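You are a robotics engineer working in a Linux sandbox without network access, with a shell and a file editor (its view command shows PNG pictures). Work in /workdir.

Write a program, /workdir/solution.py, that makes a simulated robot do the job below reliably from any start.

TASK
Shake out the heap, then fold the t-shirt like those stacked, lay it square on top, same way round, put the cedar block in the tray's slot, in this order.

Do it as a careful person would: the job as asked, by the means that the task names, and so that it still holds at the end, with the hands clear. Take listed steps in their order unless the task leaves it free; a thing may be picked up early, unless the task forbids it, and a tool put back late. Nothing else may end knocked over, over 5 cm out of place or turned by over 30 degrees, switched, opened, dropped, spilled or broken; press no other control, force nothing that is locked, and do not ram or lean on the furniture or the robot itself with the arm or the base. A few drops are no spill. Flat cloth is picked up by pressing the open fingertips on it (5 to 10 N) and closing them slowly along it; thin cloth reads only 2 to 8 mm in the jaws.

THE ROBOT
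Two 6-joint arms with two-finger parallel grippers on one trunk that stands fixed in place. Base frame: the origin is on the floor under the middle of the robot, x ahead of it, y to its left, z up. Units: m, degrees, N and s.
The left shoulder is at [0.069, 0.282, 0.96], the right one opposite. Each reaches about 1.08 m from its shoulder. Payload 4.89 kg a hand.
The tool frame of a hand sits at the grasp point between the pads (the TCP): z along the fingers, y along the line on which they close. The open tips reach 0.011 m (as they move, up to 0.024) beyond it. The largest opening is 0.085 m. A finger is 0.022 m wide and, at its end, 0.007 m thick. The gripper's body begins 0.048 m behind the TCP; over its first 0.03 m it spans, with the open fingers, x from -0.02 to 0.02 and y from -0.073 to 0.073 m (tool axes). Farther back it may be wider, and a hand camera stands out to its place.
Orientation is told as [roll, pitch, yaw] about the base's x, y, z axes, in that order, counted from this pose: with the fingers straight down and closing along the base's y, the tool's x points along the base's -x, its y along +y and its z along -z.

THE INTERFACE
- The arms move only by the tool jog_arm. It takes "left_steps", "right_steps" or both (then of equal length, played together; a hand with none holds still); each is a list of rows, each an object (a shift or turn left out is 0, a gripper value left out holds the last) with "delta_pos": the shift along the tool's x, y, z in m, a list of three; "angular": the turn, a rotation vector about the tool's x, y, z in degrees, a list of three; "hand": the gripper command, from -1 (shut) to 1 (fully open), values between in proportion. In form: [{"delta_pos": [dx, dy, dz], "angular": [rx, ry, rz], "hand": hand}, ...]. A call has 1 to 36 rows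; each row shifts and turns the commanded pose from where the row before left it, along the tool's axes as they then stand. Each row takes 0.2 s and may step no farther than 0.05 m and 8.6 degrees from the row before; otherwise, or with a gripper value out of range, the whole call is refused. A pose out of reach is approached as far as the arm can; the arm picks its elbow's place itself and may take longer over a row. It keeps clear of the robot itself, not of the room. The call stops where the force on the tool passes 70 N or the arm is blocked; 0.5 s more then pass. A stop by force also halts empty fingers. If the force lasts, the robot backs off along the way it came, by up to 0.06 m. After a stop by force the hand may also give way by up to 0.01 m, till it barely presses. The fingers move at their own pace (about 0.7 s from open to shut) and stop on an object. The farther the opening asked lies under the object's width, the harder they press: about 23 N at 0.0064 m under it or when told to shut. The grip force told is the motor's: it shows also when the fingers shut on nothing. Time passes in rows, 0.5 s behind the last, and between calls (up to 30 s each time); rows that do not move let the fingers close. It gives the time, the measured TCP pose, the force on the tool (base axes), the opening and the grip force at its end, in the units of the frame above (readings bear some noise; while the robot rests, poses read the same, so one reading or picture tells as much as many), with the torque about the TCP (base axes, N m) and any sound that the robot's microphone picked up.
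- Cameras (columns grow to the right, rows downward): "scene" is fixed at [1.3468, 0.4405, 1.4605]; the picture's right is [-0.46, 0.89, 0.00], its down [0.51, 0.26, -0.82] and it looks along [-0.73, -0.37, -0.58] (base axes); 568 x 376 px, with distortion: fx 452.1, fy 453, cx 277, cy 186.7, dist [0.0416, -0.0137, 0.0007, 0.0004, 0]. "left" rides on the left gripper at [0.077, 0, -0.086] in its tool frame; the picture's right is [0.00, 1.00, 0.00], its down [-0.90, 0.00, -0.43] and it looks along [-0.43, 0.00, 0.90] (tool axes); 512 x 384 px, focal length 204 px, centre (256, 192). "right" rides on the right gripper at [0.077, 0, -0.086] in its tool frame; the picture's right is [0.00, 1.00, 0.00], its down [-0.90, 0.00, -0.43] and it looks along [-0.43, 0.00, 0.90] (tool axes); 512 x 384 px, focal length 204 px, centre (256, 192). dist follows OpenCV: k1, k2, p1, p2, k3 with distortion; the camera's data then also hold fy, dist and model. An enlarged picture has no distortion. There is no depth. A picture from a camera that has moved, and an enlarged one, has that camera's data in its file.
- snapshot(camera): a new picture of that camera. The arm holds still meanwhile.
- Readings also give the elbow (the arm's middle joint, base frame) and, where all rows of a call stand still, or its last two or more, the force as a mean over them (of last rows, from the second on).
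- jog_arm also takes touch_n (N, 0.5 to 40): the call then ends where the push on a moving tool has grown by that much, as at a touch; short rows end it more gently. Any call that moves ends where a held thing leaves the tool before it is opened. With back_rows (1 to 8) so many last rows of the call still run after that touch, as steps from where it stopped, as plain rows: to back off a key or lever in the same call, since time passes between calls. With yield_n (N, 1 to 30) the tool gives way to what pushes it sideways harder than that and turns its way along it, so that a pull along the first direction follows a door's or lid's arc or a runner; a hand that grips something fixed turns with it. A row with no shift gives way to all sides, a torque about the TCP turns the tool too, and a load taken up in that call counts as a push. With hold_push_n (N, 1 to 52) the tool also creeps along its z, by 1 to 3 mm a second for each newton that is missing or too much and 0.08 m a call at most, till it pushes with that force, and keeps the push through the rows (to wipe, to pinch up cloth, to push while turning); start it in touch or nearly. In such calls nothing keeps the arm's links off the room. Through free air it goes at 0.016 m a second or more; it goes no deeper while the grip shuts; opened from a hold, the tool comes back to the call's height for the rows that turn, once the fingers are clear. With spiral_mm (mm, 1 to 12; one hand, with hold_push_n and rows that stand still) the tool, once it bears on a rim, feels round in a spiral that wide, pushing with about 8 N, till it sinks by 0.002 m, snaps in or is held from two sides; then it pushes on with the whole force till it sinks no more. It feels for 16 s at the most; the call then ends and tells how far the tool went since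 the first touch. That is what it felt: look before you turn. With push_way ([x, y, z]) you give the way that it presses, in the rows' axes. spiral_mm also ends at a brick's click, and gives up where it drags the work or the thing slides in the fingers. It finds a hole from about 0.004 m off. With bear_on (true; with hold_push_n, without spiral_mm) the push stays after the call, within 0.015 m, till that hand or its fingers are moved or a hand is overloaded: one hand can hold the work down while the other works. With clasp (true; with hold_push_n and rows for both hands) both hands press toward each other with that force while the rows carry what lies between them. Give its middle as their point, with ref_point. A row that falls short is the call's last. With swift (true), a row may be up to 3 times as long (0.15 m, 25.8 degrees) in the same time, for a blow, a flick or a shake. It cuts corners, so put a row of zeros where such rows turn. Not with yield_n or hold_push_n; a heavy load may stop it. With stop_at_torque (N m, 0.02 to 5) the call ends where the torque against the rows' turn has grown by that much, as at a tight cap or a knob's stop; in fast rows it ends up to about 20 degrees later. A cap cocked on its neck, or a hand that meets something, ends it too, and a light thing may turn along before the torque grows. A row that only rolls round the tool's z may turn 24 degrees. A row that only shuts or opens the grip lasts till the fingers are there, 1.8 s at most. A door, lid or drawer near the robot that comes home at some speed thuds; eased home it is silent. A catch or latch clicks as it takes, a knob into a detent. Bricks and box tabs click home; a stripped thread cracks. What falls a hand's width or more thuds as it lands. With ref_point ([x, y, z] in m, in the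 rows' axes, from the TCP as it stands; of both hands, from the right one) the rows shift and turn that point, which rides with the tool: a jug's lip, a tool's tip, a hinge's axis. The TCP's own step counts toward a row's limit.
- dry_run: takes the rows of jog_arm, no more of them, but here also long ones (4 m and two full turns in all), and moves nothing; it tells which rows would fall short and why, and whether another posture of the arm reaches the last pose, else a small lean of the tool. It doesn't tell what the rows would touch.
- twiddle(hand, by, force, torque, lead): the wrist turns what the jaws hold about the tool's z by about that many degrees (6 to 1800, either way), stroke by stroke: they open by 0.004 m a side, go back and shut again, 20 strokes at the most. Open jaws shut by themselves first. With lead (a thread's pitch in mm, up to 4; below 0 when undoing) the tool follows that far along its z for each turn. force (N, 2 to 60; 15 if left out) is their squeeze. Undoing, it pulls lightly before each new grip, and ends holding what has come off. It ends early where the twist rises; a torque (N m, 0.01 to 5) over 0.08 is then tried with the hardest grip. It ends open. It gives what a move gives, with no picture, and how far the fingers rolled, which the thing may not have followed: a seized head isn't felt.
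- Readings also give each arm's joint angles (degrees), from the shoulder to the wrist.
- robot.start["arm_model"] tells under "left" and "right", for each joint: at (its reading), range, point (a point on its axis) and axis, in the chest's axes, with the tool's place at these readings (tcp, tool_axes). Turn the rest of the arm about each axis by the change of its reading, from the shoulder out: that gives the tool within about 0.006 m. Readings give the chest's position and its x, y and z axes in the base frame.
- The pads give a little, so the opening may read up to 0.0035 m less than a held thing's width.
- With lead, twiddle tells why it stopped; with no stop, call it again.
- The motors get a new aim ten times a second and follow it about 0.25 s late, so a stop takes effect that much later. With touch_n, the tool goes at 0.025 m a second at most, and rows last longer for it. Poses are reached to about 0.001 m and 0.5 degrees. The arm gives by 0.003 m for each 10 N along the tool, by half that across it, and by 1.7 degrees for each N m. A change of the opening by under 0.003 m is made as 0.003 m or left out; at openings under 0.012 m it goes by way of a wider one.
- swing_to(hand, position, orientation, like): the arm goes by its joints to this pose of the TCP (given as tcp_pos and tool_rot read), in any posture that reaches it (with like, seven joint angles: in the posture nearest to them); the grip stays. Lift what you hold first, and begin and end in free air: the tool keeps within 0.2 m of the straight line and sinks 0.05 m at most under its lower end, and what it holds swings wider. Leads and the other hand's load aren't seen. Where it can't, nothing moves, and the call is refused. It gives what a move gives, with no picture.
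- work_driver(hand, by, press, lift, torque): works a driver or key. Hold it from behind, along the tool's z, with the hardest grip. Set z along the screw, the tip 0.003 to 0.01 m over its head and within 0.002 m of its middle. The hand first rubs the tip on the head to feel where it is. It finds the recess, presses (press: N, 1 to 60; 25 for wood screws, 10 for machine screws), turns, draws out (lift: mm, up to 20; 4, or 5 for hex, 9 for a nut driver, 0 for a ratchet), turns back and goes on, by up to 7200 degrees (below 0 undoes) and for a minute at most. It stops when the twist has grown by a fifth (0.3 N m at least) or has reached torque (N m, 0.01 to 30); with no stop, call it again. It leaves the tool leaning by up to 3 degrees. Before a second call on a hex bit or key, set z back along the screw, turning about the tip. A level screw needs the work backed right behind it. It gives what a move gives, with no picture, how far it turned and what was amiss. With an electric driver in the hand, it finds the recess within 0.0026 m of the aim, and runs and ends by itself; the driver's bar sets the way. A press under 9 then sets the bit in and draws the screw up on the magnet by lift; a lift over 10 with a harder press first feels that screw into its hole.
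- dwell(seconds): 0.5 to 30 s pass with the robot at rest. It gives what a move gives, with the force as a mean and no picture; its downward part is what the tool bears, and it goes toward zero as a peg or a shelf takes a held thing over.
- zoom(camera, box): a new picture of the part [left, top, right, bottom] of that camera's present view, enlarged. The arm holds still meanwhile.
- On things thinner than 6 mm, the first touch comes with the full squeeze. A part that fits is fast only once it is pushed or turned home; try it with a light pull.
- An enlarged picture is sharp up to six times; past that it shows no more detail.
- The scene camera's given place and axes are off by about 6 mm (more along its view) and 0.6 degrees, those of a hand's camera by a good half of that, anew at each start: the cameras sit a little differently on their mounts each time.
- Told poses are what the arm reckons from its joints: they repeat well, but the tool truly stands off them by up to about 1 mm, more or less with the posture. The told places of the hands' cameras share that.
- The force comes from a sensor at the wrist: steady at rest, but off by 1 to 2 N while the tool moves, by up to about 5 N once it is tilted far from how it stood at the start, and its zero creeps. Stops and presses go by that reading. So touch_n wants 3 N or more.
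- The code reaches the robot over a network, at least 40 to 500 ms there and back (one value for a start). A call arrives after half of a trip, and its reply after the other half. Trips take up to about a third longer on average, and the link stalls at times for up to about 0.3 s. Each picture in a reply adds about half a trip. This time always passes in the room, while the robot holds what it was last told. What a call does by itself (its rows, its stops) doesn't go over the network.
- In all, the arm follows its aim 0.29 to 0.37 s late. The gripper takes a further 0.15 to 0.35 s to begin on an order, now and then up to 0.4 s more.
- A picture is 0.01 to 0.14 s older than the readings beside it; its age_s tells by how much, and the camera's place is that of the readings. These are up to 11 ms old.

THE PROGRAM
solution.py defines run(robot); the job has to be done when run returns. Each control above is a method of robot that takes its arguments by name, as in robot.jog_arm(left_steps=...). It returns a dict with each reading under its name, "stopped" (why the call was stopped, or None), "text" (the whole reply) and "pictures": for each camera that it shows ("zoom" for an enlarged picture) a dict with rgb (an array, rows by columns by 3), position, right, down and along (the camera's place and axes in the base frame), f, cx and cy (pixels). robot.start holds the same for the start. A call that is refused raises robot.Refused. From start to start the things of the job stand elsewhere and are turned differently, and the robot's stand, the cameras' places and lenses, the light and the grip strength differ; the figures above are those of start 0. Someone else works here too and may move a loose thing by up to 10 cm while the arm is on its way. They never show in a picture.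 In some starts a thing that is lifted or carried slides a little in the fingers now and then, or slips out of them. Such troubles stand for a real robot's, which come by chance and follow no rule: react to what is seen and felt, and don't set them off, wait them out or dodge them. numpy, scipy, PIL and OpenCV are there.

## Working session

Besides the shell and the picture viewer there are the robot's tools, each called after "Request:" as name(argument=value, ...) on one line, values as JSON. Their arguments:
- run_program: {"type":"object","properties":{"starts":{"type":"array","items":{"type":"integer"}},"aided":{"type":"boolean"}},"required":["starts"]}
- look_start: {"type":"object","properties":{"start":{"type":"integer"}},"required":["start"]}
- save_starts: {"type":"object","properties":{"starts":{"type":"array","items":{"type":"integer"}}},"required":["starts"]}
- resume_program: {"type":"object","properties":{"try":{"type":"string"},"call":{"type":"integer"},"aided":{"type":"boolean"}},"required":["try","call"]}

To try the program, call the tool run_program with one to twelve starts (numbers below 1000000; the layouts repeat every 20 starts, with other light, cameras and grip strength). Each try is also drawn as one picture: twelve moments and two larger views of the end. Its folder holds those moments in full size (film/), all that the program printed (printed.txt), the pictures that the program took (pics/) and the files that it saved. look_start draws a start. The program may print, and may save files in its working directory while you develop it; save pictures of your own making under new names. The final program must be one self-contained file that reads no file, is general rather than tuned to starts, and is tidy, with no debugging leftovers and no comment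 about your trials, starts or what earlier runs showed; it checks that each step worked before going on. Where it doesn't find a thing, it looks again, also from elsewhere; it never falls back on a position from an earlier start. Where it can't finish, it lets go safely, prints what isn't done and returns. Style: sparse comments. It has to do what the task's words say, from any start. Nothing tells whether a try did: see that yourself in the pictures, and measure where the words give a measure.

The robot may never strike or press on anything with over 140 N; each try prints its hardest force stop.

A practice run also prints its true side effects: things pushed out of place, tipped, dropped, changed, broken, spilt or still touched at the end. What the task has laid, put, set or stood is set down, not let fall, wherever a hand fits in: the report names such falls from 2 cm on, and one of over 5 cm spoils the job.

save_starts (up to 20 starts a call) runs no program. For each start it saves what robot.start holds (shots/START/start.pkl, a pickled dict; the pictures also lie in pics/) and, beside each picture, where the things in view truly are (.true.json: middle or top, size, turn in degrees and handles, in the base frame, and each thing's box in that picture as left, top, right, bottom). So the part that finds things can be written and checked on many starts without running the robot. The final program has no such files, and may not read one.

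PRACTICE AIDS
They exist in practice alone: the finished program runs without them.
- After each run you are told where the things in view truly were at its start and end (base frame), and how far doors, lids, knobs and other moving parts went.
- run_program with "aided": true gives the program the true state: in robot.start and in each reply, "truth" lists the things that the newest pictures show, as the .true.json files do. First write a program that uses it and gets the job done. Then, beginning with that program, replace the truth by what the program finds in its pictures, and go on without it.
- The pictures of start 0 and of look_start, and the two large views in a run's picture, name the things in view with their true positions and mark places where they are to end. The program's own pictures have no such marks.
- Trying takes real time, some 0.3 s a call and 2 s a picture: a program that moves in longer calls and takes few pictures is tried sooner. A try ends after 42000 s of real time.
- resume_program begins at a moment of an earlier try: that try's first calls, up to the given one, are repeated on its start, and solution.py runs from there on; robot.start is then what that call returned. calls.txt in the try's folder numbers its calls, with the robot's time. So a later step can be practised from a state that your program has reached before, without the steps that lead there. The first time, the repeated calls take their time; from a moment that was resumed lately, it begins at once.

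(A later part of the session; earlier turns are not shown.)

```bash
        return at(point + radius * (1 - math.cos(angle)) * way, self.table + 0.003 + 0.85 * radius * math.sin(angle) + height * share)

    def fold_over(self, flaps, way, finish, **options):
        """flaps: hand -> (point, its distance from the fold, height at the end, yaw). Turns the flap over;
        finish gives a hand's last rotation from its first."""
        bot = self.bot
        self.pinch({h: (flap[0], -way, flap[3]) for h, flap in flaps.items()}, **options)
        start = {h: bot.rot(h) for h in HANDS}
        path = bot.path()
        for share in np.linspace(0, 1, 10)[1:]:
            path.to({h: tcp(self.arc(point, radius, way, height, share), blend(start[h], finish(h, start[h]), share))
                     for h, (point, radius, height, _) in flaps.items()}, speed=0.17)
        self.carry(path)
        self.bot.snap('scene', 'over')  # DEV
        path = bot.path(True)
        for gap in (0.015, 0.03):
            path.by(both(at(0.008 * way, 0)), gaps=both(gap))
        path.wait(1, both(0.03)).by(both(at(0.025 * way, 0.004)), speed=0.08)
        self.retire(path.by(both(vec(-0.025, 0, 0.05))))

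    def fold_side(self, lie, hand, underlay):
        """This hand takes the hem corner on its own side, the other one the sleeve."""
        patch, along, out = self.look(), lie.frame[:, 0], SIDE[hand] * lie.frame[:, 1]
        half = self.pile_size[1] / 2
        length = (patch.edge(lie.origin + Tee.LENGTH * along + 0.11 * out, along, 0.05) - lie.origin) @ along
        flaps = {}
        for h, down, inset, width, height in ((hand, length - 0.028, 0.024, half - V['taper'], 0.014),
                                              (OTHER[hand], 0.12, 0.03, half + V['wide'], 0.02 + underlay)):
            spine = lie.origin + down * along
            point = patch.edge(spine + 0.16 * out, out, 0.08) - inset * out
            flaps[h] = (point, (point - spine) @ out - (width + 0.005), height, heading(along))
        onward = {h: [self.arc(point, radius, -out, height, share) for share in (0.3, 0.6, 1.0)]
                  + [at(point - (2 * radius + 0.04) * out, self.table + 0.025)] for h, (point, radius, height, _) in flaps.items()}
        roll = Rotation.from_rotvec(SIDE[hand] * 45 * at(along, 0), degrees=True).as_matrix()
        self.fold_over(flaps, -out, lambda h, R: R if h == hand else roll @ R, gap=0.032, least_lean=15, onward=onward)

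    def fold_in_half(self, turn):
        patch, frame = self.look(), axes(turn)
        (top, _), (bottom, _) = patch.extent(frame)
        local = patch.points @ frame
        sides = np.percentile(local[local[:, 0] > bottom - 0.04, 1], [99, 1])
        fold = top + self.pile_size[0] - 0.005
        flaps = {}
        for h in HANDS:
            across = sides.mean() + SIDE[h] * max(0.042, np.ptp(sides) / 2 - 0.027)
            point = patch.edge(frame @ (bottom, across), frame[:, 0]) - 0.027 * frame[:, 0]
            flaps[h] = (point, point @ frame[:, 0] - fold, 0.034, turn - 75 * SIDE[h])
        self.fold_over(flaps, -frame[:, 0], lambda h, R: turned(clip_pose(h, 40, 28), turn), gap=0.04, thickness=0.004, least_lean=25)

    def check_shape(self, patch, turn, size, name):
        seen = np.ptp(patch.extent(axes(turn)), axis=0)
        self.bot.log('FOLD', name, seen, patch.area / seen.prod(), turn)  # DEV
        if np.abs(seen - size).max() > 0.035 or patch.area < 0.75 * seen.prod():
            raise Trouble('the %s did not come out square' % name)

    def fold(self, lie):
        """Fold the sides in and the hem up to the collar; gives the heading of the folded shirt."""
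        persist(self.fold_side, lie, 'left', 0.0)
        again = self.tee.fit(self.look())
        self.bot.zoom('left', [106, 50, 406, 275], 'fold1')  # DEV
        self.bot.log('FOLD1', again.misfit * 1000, again.origin, again.frame[:, 0])  # DEV
        if not again.flat and again.misfit < 0.008 and again.frame[:, 0] @ lie.frame[:, 0] > 0.98 and np.linalg.norm(again.origin - lie.origin) < 0.03:
            lie = again
        persist(self.fold_side, lie, 'right', 0.008)
        strip = self.look()
        self.bot.zoom('left', [106, 50, 406, 275], 'fold2')  # DEV
        turn = strip.lengthwise()
        self.check_shape(strip, turn, vec(Tee.LENGTH - 0.005, self.pile_size[1]), 'side folds')
        persist(self.fold_in_half, turn)
        self.bot.zoom('left', [106, 50, 406, 275], 'fold3')  # DEV
        self.check_shape(self.look(0.015), turn, self.pile_size, 'cross fold')
        return turn

    # Stacking

    def slide_tray(self, shift):
        """Take the slot's outer wall and slide the tray over the table."""
        bot, (centre, turn) = self.bot, self.slot
        grip, R = tcp(at(centre - (SLOT[1] + WALL) / 2 * axes(turn)[:, 1], self.table + 0.009), aim(turn))
        bot.path(True).to({'left': (grip + 0.13 * UP, R)}, speed=0.5, gaps={'left': 0.028}).wait(1).to({'left': (grip + 0.02 * UP, R)}).play()
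        try:
            if bot.path().to({'left': (grip, R)}, speed=0.025).play(touch_n=6):
                bot.path().wait(1, {'left': 0.0}).play()
                if bot.gap('left') > 0.003:
                    self.tray_home = centre if self.tray_home is None else self.tray_home
                    bot.path().by({'left': at(shift, 0)}, speed=0.1, ease=True).play()
                    moved = (bot.pos('left') - grip)[:2]
                    self.slot, self.pile = (centre + moved, turn), (self.pile[0] + moved, self.pile[1])
        finally:
            bot.path().wait(1, {'left': 0.022}).by({'left': 0.16 * UP}).play()

    def over_pile(self, middle, turn, ahead, height, half, tilt):
        return {h: tcp(at(middle + axes(turn) @ (ahead, SIDE[h] * half), self.pile_top + height),
                       turned(clip_pose(h, tilt, 25), turn)) for h in HANDS}

    def draw_tray_near(self):
        """Bring the pile within reach of both hands."""
        beside = self.look(0.015).rim[:, 1].max() + 0.02
        for _ in range(5):
            self.find_pile()
            (middle, turn), (centre, slot_turn) = self.pile, self.slot
            corners = centre + (SLOT / 2 + WALL) * np.array([(1, -1), (-1, -1)]) @ axes(slot_turn).T
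            sideways = min(0.0, beside - corners[:, 1].min())
            for back in np.arange(0, max(middle[0] - self.edge - 0.075, 0.001), 0.005):
                shift = vec(-back, sideways)
                if reaches('right', *self.over_pile(middle + shift, turn, self.pile_size[0] / 2 + 0.015, 0.2, 0.06, 62)['right']):
                    break
            self.bot.log('TRAY', shift, self.pile, self.slot)  # DEV
            if np.linalg.norm(shift) < 0.018:
                return
            self.slide_tray(shift)
        raise Trouble('the tray could not be drawn near')

    def return_tray(self):
        if self.tray_home is None:
            return
        for _ in range(5):
            self.find_slot()
            shift = self.tray_home - self.slot[0]
            if np.linalg.norm(shift) < 0.02:
                self.tray_home = None
                return
            self.slide_tray(shift)
        raise Trouble('the tray is not back in its place')

    def stack(self, turn):
        """Lift the shirt by its closed edge, so that it turns front up, and drag it flat onto the pile."""
        bot, patch, frame = self.bot, self.look(0.015), axes(turn)
        local = patch.points @ frame
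        middle = frame @ (patch.extent(frame)[:, 0].mean(), local[:, 1].mean())
        half = np.ptp(np.percentile(local[local[:, 0] > middle @ frame[:, 0] + 0.03, 1], [2, 98])) / 2 - 0.025
        edges = [patch.edge(middle + frame @ (0.1, SIDE[h] * half), frame[:, 0]) for h in HANDS]
        ahead = (np.mean(edges, axis=0) - middle) @ frame[:, 0] - 0.028
        spots = {h: (middle + frame @ (ahead, SIDE[h] * half), frame[:, 0], turn - 90 * SIDE[h]) for h in HANDS}
        self.pinch(spots, gap=0.045, thickness=0.004, least_lean=25)
        half, reach = self.span() / 2, self.pile_size[0] / 2
        path = bot.path(True).by(both(vec(-0.03, 0, 0.08)), speed=0.25)
        path.to(self.over_pile(middle, turn, -0.03, 0.25, half, 40), speed=0.34)
        path.to(self.over_pile(*self.pile, 0.03, 0.25, half, 55), speed=0.34, ease=True)
        path.to(self.over_pile(*self.pile, reach + 0.012, 0.19, half, 62), speed=0.2)
        self.carry(path.wait(1).to(self.over_pile(*self.pile, -reach + 0.02, 0.022, half, 45), speed=0.25))
        self.bot.snap('scene', 'pilelaid')  # DEV
        back = at(-axes(self.pile[1])[:, 0], 0)
        path = bot.path(True).wait(1, both(0.04)).by(both(0.05 * back + 0.015 * UP), speed=0.08)
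        self.retire(path.by(both(0.02 * back + 0.1 * UP)))

    def stack_fault(self):
        """How far the shirt on the pile is off, as a share of what is allowed."""
        middle, turn = self.pile
        patch = self.cloth(self.hover('left', middle + (0.02, 0), 0.3), self.pile_top + 0.012 - self.table)
        self.bot.zoom('left', [146, 50, 366, 215], 'stacked')  # DEV
        self.bot.snap('scene', 'stacked')  # DEV
        if patch is None:
            return math.inf
        frame, plan = axes(turn), patch.plan
        rim = (patch.rim - middle) @ frame
        low, high = np.percentile(rim, [12, 88], axis=0)
        printed = (patch.points[plan.share(self.tint)[patch.mask] < 0.4] - middle) @ frame
        if len(printed) < 40:
            return math.inf
        chest = np.median(printed, axis=0) - (rim[:, 0].max() - Tee.PRINT[0], (low[1] + high[1]) / 2)
        faults = (np.abs(np.r_[low, high] - np.r_[-self.pile_size, self.pile_size] / 2).max() / 0.025,
                  np.abs(high - low - self.pile_size).max() / 0.025,
                  np.maximum(low - rim, rim - high).max() / 0.017,
                  np.abs(chest).max() / 0.025)
        self.bot.log('STACKED', low, high, rim.min(0), rim.max(0), chest, vec(*faults), self.pile, self.pile_size)  # DEV
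        return max(faults)

    def clear_tray(self):
        """Put the shirt back on the table if a hand holds it or it lies on the tray, and the tray in its place."""
        hand = self.last_holder()
        if hand:
            self.put_down(hand)
        for _ in range(3 if self.tray_home is not None else 0):
            if self.look().rim[:, 1].max() < self.slot[0][1] - SLOT[1] / 2:
                break
            patch = self.cloth(self.hover('left', self.slot[0] + (0, 0.1), 0.38), self.pile_top - self.table)
            if patch:
                persist(lambda: self.pinch({'left': (patch.deepest(), None, 0.0)}, gap=0.05, feel_from=self.pile_top + 0.05 - self.table))
                self.put_down('left')
        self.retire()
        self.return_tray()

    def do_shirt(self):
        for attempt, leeway in enumerate((1.0, 1.0, 1.2, 1.6)):
            try:
                turn = self.fold(self.shake_out(fresh=attempt == 0))
                self.draw_tray_near()
                persist(self.stack, turn)
                fault = self.stack_fault()
                fault = 9 if V['redo'] else 0; V['redo'] = False  # DEV
                if fault < leeway:
                    return
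                raise Trouble('it does not lie neatly on the pile')
            except Trouble as trouble:
                print('Starting over with the t-shirt:', trouble)
                self.bot.log('TROUBLE', trouble)  # DEV
                self.clear_tray()
        raise Trouble('the t-shirt could not be folded and stacked neatly')

    # The block

    def locate_block(self, hand, near):
        found = find_block(Plan(self.hover(hand, near, 0.22), self.table + BLOCK[2] - 0.003))
        return found if found and np.linalg.norm(found[0] - near) < 0.2 else None

    def search_block(self):
        for pic in self.views():
            found = find_block(Plan(pic, self.table + BLOCK[2] - 0.005))
            if found:
                return found[0]
        raise Trouble('the cedar block is not in sight')

    def in_slot(self, middle, turn):
        centre, slot_turn = self.slot
        corners = middle + (BLOCK[:2] / 2 * np.array([(1, 1), (1, -1), (-1, 1), (-1, -1)])) @ axes(turn).T
        return (np.abs((corners - centre) @ axes(slot_turn)) < SLOT / 2 + 0.002).all()

    def move_block(self, hand, middle, turn, target, target_turn):
        """The left hand takes the block by its ends, to keep clear of the pile; the right one by its sides."""
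        bot = self.bot
        offset, width = (90, BLOCK[0]) if hand == 'left' else (0, BLOCK[1])
        gap, turn = min(MAX_GAP, width + 0.03), (turn + 90) % 180 - 90
        R = postures({hand: [at(middle, self.table + z) for z in (0, 0.1)]}, {hand: turn + offset})[hand]
        grip = at(middle, self.table + 0.005) - tip_length(width) * R[:, 2]
        path = bot.path(True).dodge({hand: (grip + 0.1 * UP, R), **self.aside(OTHER[hand])}, speed=0.4, gaps={hand: gap})
        path.wait(1).to({hand: (grip + 0.025 * UP, R)}).play()
        bot.path().to({hand: (grip, R)}, speed=0.025).play(touch_n=5)
        bot.path().wait(1, {hand: width - 0.02}).play()
        if width - 0.016 < bot.gap(hand) < width + 0.008:
            R = turned(R, target_turn - turn)
            down = at(target, self.table + 0.002) - tip_length(width) * R[:, 2]
            path = bot.path().by({hand: 0.032 * UP}, speed=0.15)
            if path.to({hand: (at(down, path.end(hand)[0][2]), R)}, speed=0.2, ease=True).play():
                bot.path().to({hand: (down, R)}, speed=0.025).play(touch_n=3.5)
        bot.path().wait(1, {hand: gap}).by({hand: 0.14 * UP}).play()

    def clear_block(self):
        """Move the block aside if it lies where the shirt is to be spread."""
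        found = find_block(Plan(next(self.views()), self.table + BLOCK[2] - 0.005))
        if found and -0.255 < found[0][1] - self.line < 0:
            self.bot.path(True).to(self.aside('left'), speed=0.5).play()
            found = self.locate_block('right', found[0])
            if found:
                self.move_block('right', *found, vec(self.edge + 0.12, self.line - 0.32), 0.0)

    def place_block(self):
        for _ in range(9):
            middle = self.search_block()
            hand = 'left' if reaches('left', at(middle, self.table + 0.13), aim()) else 'right'
            if hand == 'left':
                self.find_slot()
            found = self.locate_block(hand, middle)
            if found is None:
                continue
            if self.in_slot(*found):
                return
            self.move_block(hand, *found, *(self.slot if hand == 'left' else (vec(self.edge + 0.14, self.line), 0.0)))
        raise Trouble('the cedar block would not go into the slot')

    def give_up(self):
        """Let go of what is held and leave the tray where it stood."""
        try:
            hand = self.last_holder()
            if hand:
                self.put_down(hand)
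            self.retire()
            self.return_tray()
            self.retire()
        except Trouble as trouble:
            print('Could not tidy up:', trouble)


def run(robot):
    job = Job(Bot(robot))
    job = Job(DevBot(robot))  # DEV
    V.update(VARIANTS.get(start_no(robot), {}))  # DEV
    steps = [('looking over the table', job.survey),
             ('shaking out, folding and stacking the t-shirt', job.do_shirt),
             ('sliding the tray back', job.return_tray),
             ('putting the cedar block in the slot', job.place_block),
             ('taking the hands away', job.retire)]
    for k, (_, step) in enumerate(steps):
        try:
            step()
        except Trouble as trouble:
            job.give_up()
            print('Stopped, as %s. Not done: %s.' % (trouble, '; '.join(name for name, _ in steps[k:])))
            return
    print('Done: the t-shirt is on the pile and the cedar block in the slot.')
VARIANTS = {10: dict(redo=True), 12: dict(taper=0.028), 14: dict(), 4: dict(dab=False), 5: dict(), 6: dict(taper=0.028)}  # DEV
E
python3 - <<'E'
s=open('/workdir/dev/devlog.py').read()
s=s.replace("CAP = 245","CAP = 6300; T0 = time.monotonic()")
s=s.replace("if self.state['clock'] > CAP:","if self.real > CAP:")
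s=s.replace("self.n = 0; self.k = 0;","self.n = 0; self.k = 0; self.real = 0;")
s=s.replace("r = super().call(name, **args); self.n += 1","r = super().call(name, **args); self.n += 1; self.real += time.time() - t")
open('/workdir/dev/devlog.py','w').write(s)
E
dev/build.sh
```

```text
(no output)
```

```bash
cd /workdir/dev; ls -la; wc -l *.py; cat build.sh; sed -n 1,260p job.py
```

```text
total 5108
drwxr-xr-x 2 agent agent    4096 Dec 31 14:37 .
drwxr-xr-x 7 agent agent    4096 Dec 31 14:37 ..
-rw-r--r-- 1 agent agent 3037978 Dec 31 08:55 a.png
-rw-r--r-- 1 agent agent 1943094 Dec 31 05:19 b.png
-rwxr-xr-x 1 agent agent     151 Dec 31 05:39 build.sh
-rw-r--r-- 1 agent agent    9167 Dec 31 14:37 core.py
-rw-r--r-- 1 agent agent    8944 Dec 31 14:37 core_010.py
-rw-r--r-- 1 agent agent     966 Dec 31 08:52 crop.py
-rw-r--r-- 1 agent agent    3148 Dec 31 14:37 devlog.py
-rw-r--r-- 1 agent agent    1078 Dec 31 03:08 e1.py
-rw-r--r-- 1 agent agent     355 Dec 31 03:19 e2.py
-rw-r--r-- 1 agent agent    4863 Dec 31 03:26 e3.py
-rw-r--r-- 1 agent agent    3221 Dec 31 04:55 e4.py
-rw-r--r-- 1 agent agent    1955 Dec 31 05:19 e5.py
-rw-r--r-- 1 agent agent     524 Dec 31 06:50 e6.py
-rw-r--r-- 1 agent agent    4146 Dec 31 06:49 fake.py
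-rw-r--r-- 1 agent agent    1613 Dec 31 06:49 harness.py
-rw-r--r-- 1 agent agent   36839 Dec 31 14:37 job.py
-rw-r--r-- 1 agent agent   30634 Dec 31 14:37 job_010.py
-rw-r--r-- 1 agent agent    1097 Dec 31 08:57 lib.py
-rw-r--r-- 1 agent agent    3073 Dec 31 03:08 lib0.py
-rw-r--r-- 1 agent agent     953 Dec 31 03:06 mont.py
-rw-r--r-- 1 agent agent   14763 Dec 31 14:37 see.py
-rw-r--r-- 1 agent agent   14220 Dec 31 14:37 see_010.py
-rw-r--r-- 1 agent agent    1420 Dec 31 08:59 t10.py
-rw-r--r-- 1 agent agent     452 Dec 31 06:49 t11.py
-rw-r--r-- 1 agent agent     441 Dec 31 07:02 t12.py
-rw-r--r-- 1 agent agent     588 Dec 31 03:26 t3.py
-rw-r--r-- 1 agent agent     371 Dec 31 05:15 t4.py
-rw-r--r-- 1 agent agent     507 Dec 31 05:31 t5.py
-rw-r--r-- 1 agent agent    1152 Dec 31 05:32 t6.py
-rw-r--r-- 1 agent agent     541 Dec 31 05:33 t7.py
-rw-r--r-- 1 agent agent    1356 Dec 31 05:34 t8.py
-rw-r--r-- 1 agent agent    1171 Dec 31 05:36 t9.py
-rw-r--r-- 1 agent agent    2719 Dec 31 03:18 tools.py
   237 core.py
   230 core_010.py
    15 crop.py
    50 devlog.py
    20 e1.py
     8 e2.py
    85 e3.py
    49 e4.py
    34 e5.py
    16 e6.py
    67 fake.py
    30 harness.py
   682 job.py
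   562 job_010.py
    15 lib.py
    62 lib0.py
    18 mont.py
   292 see.py
   281 see_010.py
    25 t10.py
    11 t11.py
     7 t12.py
    14 t3.py
    10 t4.py
    11 t5.py
    19 t6.py
    10 t7.py
    18 t8.py
    20 t9.py
    54 tools.py
  2952 total
#!/bin/sh
cd /workdir; cat dev/core.py dev/devlog.py dev/see.py dev/job.py "$@" > solution.py; python3 -m py_compile solution.py && rm -rf __pycache__


def turned(R, yaw=0.0, tilt=0.0):
    """R tilted ahead and then turned about the vertical."""
    return Rotation.from_euler('yz', [-tilt, yaw], degrees=True).as_matrix() @ R


def blend(a, b, share):
    return a @ Rotation.from_rotvec(share * turn_between(a, b), degrees=True).as_matrix()


def facing(hand, way):
    """The heading of this direction, counted the way round that the hand's wrist prefers."""
    return (heading(way) + 90 * SIDE[hand] + 180) % 360 - 180 - 90 * SIDE[hand]


def both(value):
    return dict.fromkeys(HANDS, value)


def persist(step, *args):
    """Do a step, and up to twice more if its grip misses."""
    for _ in range(2):
        try:
            return step(*args)
        except Missed as miss:
            print('Gripping again:', miss)
    return step(*args)
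V = dict(taper=0.022, wide=0.005, dab=True, redo=False)  # DEV


class Job:
    def __init__(self, bot):
        self.bot, self.tee = bot, Tee()
        self.table, self.edge, self.line = 0.85, 0.6, 0.05
        self.tint = self.pile_tint = self.pile = self.pile_top = self.pile_size = self.slot = self.tray_home = None

    # Looking

    def posts(self):
        return {'left': (vec(0.72, self.line + 0.07, self.table + 0.4), aim(-5, 5)),
                'right': (vec(0.6, self.line - 0.3, self.table + 0.33), aim(20, 10))}

    def aside(self, hand):
        return {hand: (vec(0.55, 0.35 * SIDE[hand], self.table + 0.33), aim())}

    def retire(self, path=None):
        if path or any(np.linalg.norm(self.bot.pos(h) - post[0]) > 0.02 for h, post in self.posts().items()):
            (path or self.bot.path(True)).dodge(self.posts(), speed=0.55, gaps=both(MAX_GAP)).play()

    def hover(self, hand, point, height):
        """A picture from above this point."""
        spot = vec(point[0] + 0.02, point[1], self.table + height)
        R = next((R for R in (aim(0, lean) for lean in range(0, 40, 5)) if reaches(hand, spot, R)), aim(0, 40))
        self.bot.path(True).to({hand: (spot, R)}, speed=0.5, gaps={hand: MAX_GAP}).play()
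        return self.bot.picture(hand)

    def views(self):
        """Pictures of the table from one place after the other."""
        self.retire()
        yield self.bot.picture('left')
        yield self.bot.picture('right')
        for hand in HANDS:
            yield self.hover(hand, vec(self.edge + 0.12, 0.35 * SIDE[hand]), 0.4)

    def cloth(self, pic, height=0.006):
        plan = Plan(pic, self.table + height)
        return next((patch for patch in plan.patches(plan.like(self.tint), 0.003) if patch.middle[0] > self.edge - 0.03), None)

    def look(self, height=0.006):
        for pic in self.views():
            patch = self.cloth(pic, height)
            if patch:
                self.retire()
                return patch
        raise Trouble('the t-shirt is not in sight')

    def touch(self, hand, point, high, low):
        """The height at which the fingertips meet something, or None."""
        R = aim()
        self.bot.path(True).to({hand: tcp(at(point, high + 0.05), R)}, speed=0.5, gaps={hand: 0.02}) \
            .to({hand: tcp(at(point, high), R)}, speed=0.15).play()
        free = self.bot.path().to({hand: tcp(at(point, low), R)}, speed=0.025).play(touch_n=4)
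        height = self.bot.pos(hand)[2] - tip_length(0.02)
        self.bot.path().by({hand: 0.08 * UP}).play()
        return None if free else height

    def survey(self):
        """Find the table, the heap and the pile."""
        views = self.views()
        pics = [next(views), next(views)]
        self.table = level_height(pics, (0.62, -0.35), (0.92, 0.35), np.arange(0.7, 1.0, 0.005))
        for pic in itertools.chain(pics[:1], views):
            plan = Plan(pic, self.table)
            self.edge = table_edge(plan, (-0.2, 0.4))
            near = plan.seen & (plan.xy[..., 0] > self.edge) & (plan.xy[..., 0] < self.edge + 0.4)
            things = plan.patches(near & (np.linalg.norm(plan.tint, axis=-1) > 0.3), 0.012)
            if len(things) > 1:
                break
        else:
            raise Trouble('the heap and the pile are not both in sight')
        heap = min(things[:3], key=lambda t: abs(t.middle[1]))
        pile = next(t for t in things if t is not heap)
        self.tint, self.pile_tint = heap.tint, pile.tint
        bare = max((vec(self.edge + 0.05, y) for y in np.arange(0, 0.21, 0.05)), key=heap.outside)
        touched = self.touch('left', bare, self.table + 0.025, self.table - 0.025)
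        if touched is None:
            raise Trouble('the table top was not felt')
        self.table, self.pile_top = touched, touched + 0.07
        self.pile = (plan.eye[:2] + (pile.middle - plan.eye[:2]) * 0.87, 0.0)
        self.find_pile()
        touched = self.touch('left', self.pile[0], self.table + 0.12, self.table + 0.02)
        self.pile_top = touched + 0.001 if touched else self.pile_top
        self.find_pile()
        self.bot.log('survey', self.table, self.edge, self.tint, self.pile_tint, self.pile, self.pile_top, self.pile_size, self.slot)  # DEV

    def find_pile(self):
        for shift in ((0, -0.05), (0, -0.15), (-0.05, 0.08), (0, -0.25)):
            pic = self.hover('left', self.pile[0] + shift, 0.3)
            plan = Plan(pic, self.pile_top - 0.012)
            for patch in plan.patches(plan.like(self.pile_tint), 0.015):
                middle, size, turn = patch.box()
                rims = Plan(pic, self.table + 0.018, middle - 0.26, middle + 0.26, 0.001)
                centre, slot_turn, clearness = find_slot(rims, middle, turn, np.arange(-0.18, -0.125, 0.002))
                if clearness > 0.15:
                    self.pile, self.pile_size, self.slot = (middle, (turn + slot_turn) / 2), size + 0.012, (centre, slot_turn)
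                    return
        raise Trouble('the pile and the tray are not in sight')

    def find_slot(self):
        centre, turn = self.slot
        for shift in ((0, 0.02), (-0.06, -0.04), (0.06, 0.02)):
            rims = Plan(self.hover('left', centre + shift, 0.3), self.table + 0.018, centre - 0.26, centre + 0.26, 0.001)
            found, found_turn, clearness = find_slot(rims, centre + (shift[0], 0), turn, np.arange(-0.11, 0.11, 0.002))
            if clearness > 0.15:
                self.slot, self.pile = (found, found_turn), (self.pile[0] + found - centre, self.pile[1])
                return
        raise Trouble("the tray's slot is not in sight")

    # Taking hold of cloth

    def pinch(self, spots, gap=0.034, thickness=0.002, least_lean=0, onward=None, path=None, feel_from=0.0):
        """spots: hand -> (where the jaws shall meet, the way from there to the outer finger or None, yaw).
        onward: hand -> points that the fingertips have to reach next."""
        bot = self.bot
        routes = {}
        for h, (point, out, _) in spots.items():
            first = at(point if out is None else point + gap / 2 * out, self.table)
            routes[h] = [first, first + (0.065 + feel_from) * UP] + (onward[h] if onward else [])
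        rotations = postures(routes, {h: spot[2] for h, spot in spots.items()}, least_lean)
        low, slide = {}, {}
        for h, (point, out, _) in spots.items():
            R = rotations[h]
            across = unit(R[:2, 1])
            slide[h] = np.zeros(3) if out is None else at(-gap / 2 * across * np.sign(across @ out), 0)
            rise = thickness + 0.011 * abs(R[2, 0]) + 0.004
            low[h] = (at(point, self.table + rise) - slide[h] - tip_length(gap) * R[:, 2], R)
        path = path or bot.path(True)
        path.dodge({h: (p + (0.055 + feel_from) * UP, R) for h, (p, R) in low.items()}, speed=0.55, gaps=dict.fromkeys(spots, gap))
        arrived = path.wait(1).to({h: (p + feel_from * UP, R) for h, (p, R) in low.items()}, speed=0.15).play()
        if arrived and feel_from:
            bot.path().to(low, speed=0.025).play(touch_n=5)
        if arrived:
            push = {h: bot.force(h)[2] for h in spots}
            path = bot.path().by({h: -np.clip(0.0003 * (8 - push[h]) + 0.004 * (push[h] < 3), -0.004, 0.0064) * UP for h in spots}).wait(1)
            for k in range(5, -1, -1):
                path.by({h: slide[h] / 6 for h in spots}, gaps=dict.fromkeys(spots, gap * k / 6))
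            path.wait(1, dict.fromkeys(spots, 0.0)).play()
        if not all(map(self.holds, spots)):
            bot.path().wait(2, dict.fromkeys(spots, gap)).by(dict.fromkeys(spots, 0.1 * UP)).play()
            raise Missed('a hand got no hold of the cloth')

    def holds(self, hand):
        return 0.001 < self.bot.gap(hand) < 0.02

    def carry(self, path, hands=HANDS, **options):
        arrived = path.play(**options)
        for h in hands:
            if not self.holds(h):
                raise Trouble('the %s hand has lost the cloth' % h)
        if not arrived and 'touch_n' not in options:
            raise Trouble('a move with the cloth fell short')

    def pinch_edges(self, patch, points, out, inset=0.027, **options):
        """Both hands clip an edge of the patch near these points."""
        self.pinch({h: (patch.edge(point, out) - inset * out, out, facing(h, points[OTHER[h]] - point))
                    for h, point in points.items()}, **options)

    def grip_point(self, patch, tip):
        """A point a little inside this tip of the outline that lies on the bare table."""
        x, y = patch.points.T
        points = patch.points[(x > self.edge + 0.025) & (y < self.slot[0][1] - 0.07)]
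        if not len(points):
            raise Trouble('the t-shirt does not lie on the table')
        cost = np.linalg.norm(points - patch.inward(tip, 0.02), axis=1) + 3 * np.maximum(patch.outside(points) + 0.006, 0)
        return points[cost.argmin()]

    def last_holder(self):
        """Raise the hands and open all but one that still holds cloth; gives that hand or None."""
        bot = self.bot
        hand = next(filter(self.holds, HANDS), None)
        path = bot.path().wait(2, {h: 0.05 for h in HANDS if h != hand})
        path.by({h: max(0.0, self.table + 0.2 - bot.pos(h)[2]) * UP for h in HANDS}).play()
        return hand

    def put_down(self, hand):
        """Lower the cloth that hangs from one hand onto the free part of the table."""
        s, y = SIDE[hand], self.line - 0.07
        path = self.bot.path(True).to(self.aside(OTHER[hand]), speed=0.5).by({hand: vec(-0.03, 0, 0.1)})
        path.to({hand: (vec(0.73, y, self.table + 0.48), aim(-30 * s, 60))}, speed=0.25).wait(2)
        path.to({hand: (vec(0.76, y, self.table + 0.08), aim(-45 * s, 20))}, speed=0.25).play()
        self.bot.path().wait(2, {hand: 0.06}).by({hand: 0.12 * UP}).play()

    # Shaking out

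    def shake(self, path, hands):
        for stroke in (1, -1, 1, -1):
            path.by(dict.fromkeys(hands, stroke * vec(-0.055, 0, 0.12)), speed=0.7).wait(1)
        return path.wait(1)

    def pair(self, x, y, height, half, tilt, lean=10):
        return {h: tcp(vec(x, y + SIDE[h] * half, self.table + height), clip_pose(h, tilt, lean)) for h in HANDS}

    def span(self):
        tips = [self.bot.pos(h) + 0.024 * self.bot.rot(h)[:, 2] for h in HANDS]
        return np.linalg.norm(tips[0] - tips[1])

    def hang(self, drop, slack):
        """Lift the cloth by both hands, draw it taut and shake it; gives half the distance between the hands."""
        bot = self.bot
        path = bot.path(True).by(both(0.055 * UP))
        path.to(self.pair(0.79, self.line + 0.02, drop + 0.06, self.span() / 2 - 0.004, 45), speed=0.35)
        self.carry(self.shake(path, HANDS) if slack > 0.1 else path)
        self.bot.snap('scene', 'lifted')  # DEV
        pull = min(slack, 0.225 - self.span() / 2)
        if pull > 0.003:
            self.carry(bot.path().by({h: vec(0, SIDE[h] * pull, 0) for h in HANDS}, speed=0.025), touch_n=3)
        self.carry(self.shake(bot.path(True).by({h: vec(0, -SIDE[h] * 0.005, 0) for h in HANDS}), HANDS))
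        self.bot.snap('scene', 'hang')  # DEV
        return self.span() / 2

    def lay(self, drop, end, half):
        """Drag the hanging cloth flat towards the robot and let go of it at x = end."""
        wide = max(0.0, half - 0.12)
        path = self.bot.path(True).to(self.pair(self.edge + 0.425 - 0.7 * wide, self.line + wide, drop, half, 65), speed=0.3)
        self.carry(path.wait(1).to(self.pair(end, self.line, 0.022, half, 30), speed=0.28))
        path = self.bot.path(True).wait(1, both(0.04))
        self.retire(path.by(both(vec(-0.035, 0, 0.012)), speed=0.1).by(both(vec(-0.01, 0, 0.09))))

    def lay_ahead(self, drop, half):
        """Dab the hanging shirt on the table, which bends its sleeves to the side that will lie up.
        Then draw it onto the table over the edge, and let go when its lower end has come up."""
        path = self.bot.path(True)
        if V['dab']:  # DEV
          path.to(self.pair(self.edge + 0.26, self.line, drop + 0.02, half, 50), speed=0.3).wait(1)
          path.to(self.pair(self.edge + 0.04, self.line, drop - 0.2, half, 25, 15), speed=0.28).wait(1)
          self.carry(path)  # DEV
          self.bot.snap('scene', 'dab')  # DEV
          path = self.bot.path(True)  # DEV
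        path.to(self.pair(self.edge - 0.06, self.line, drop + 0.04, half, 25, 15), speed=0.35, ease=True).wait(1)
```

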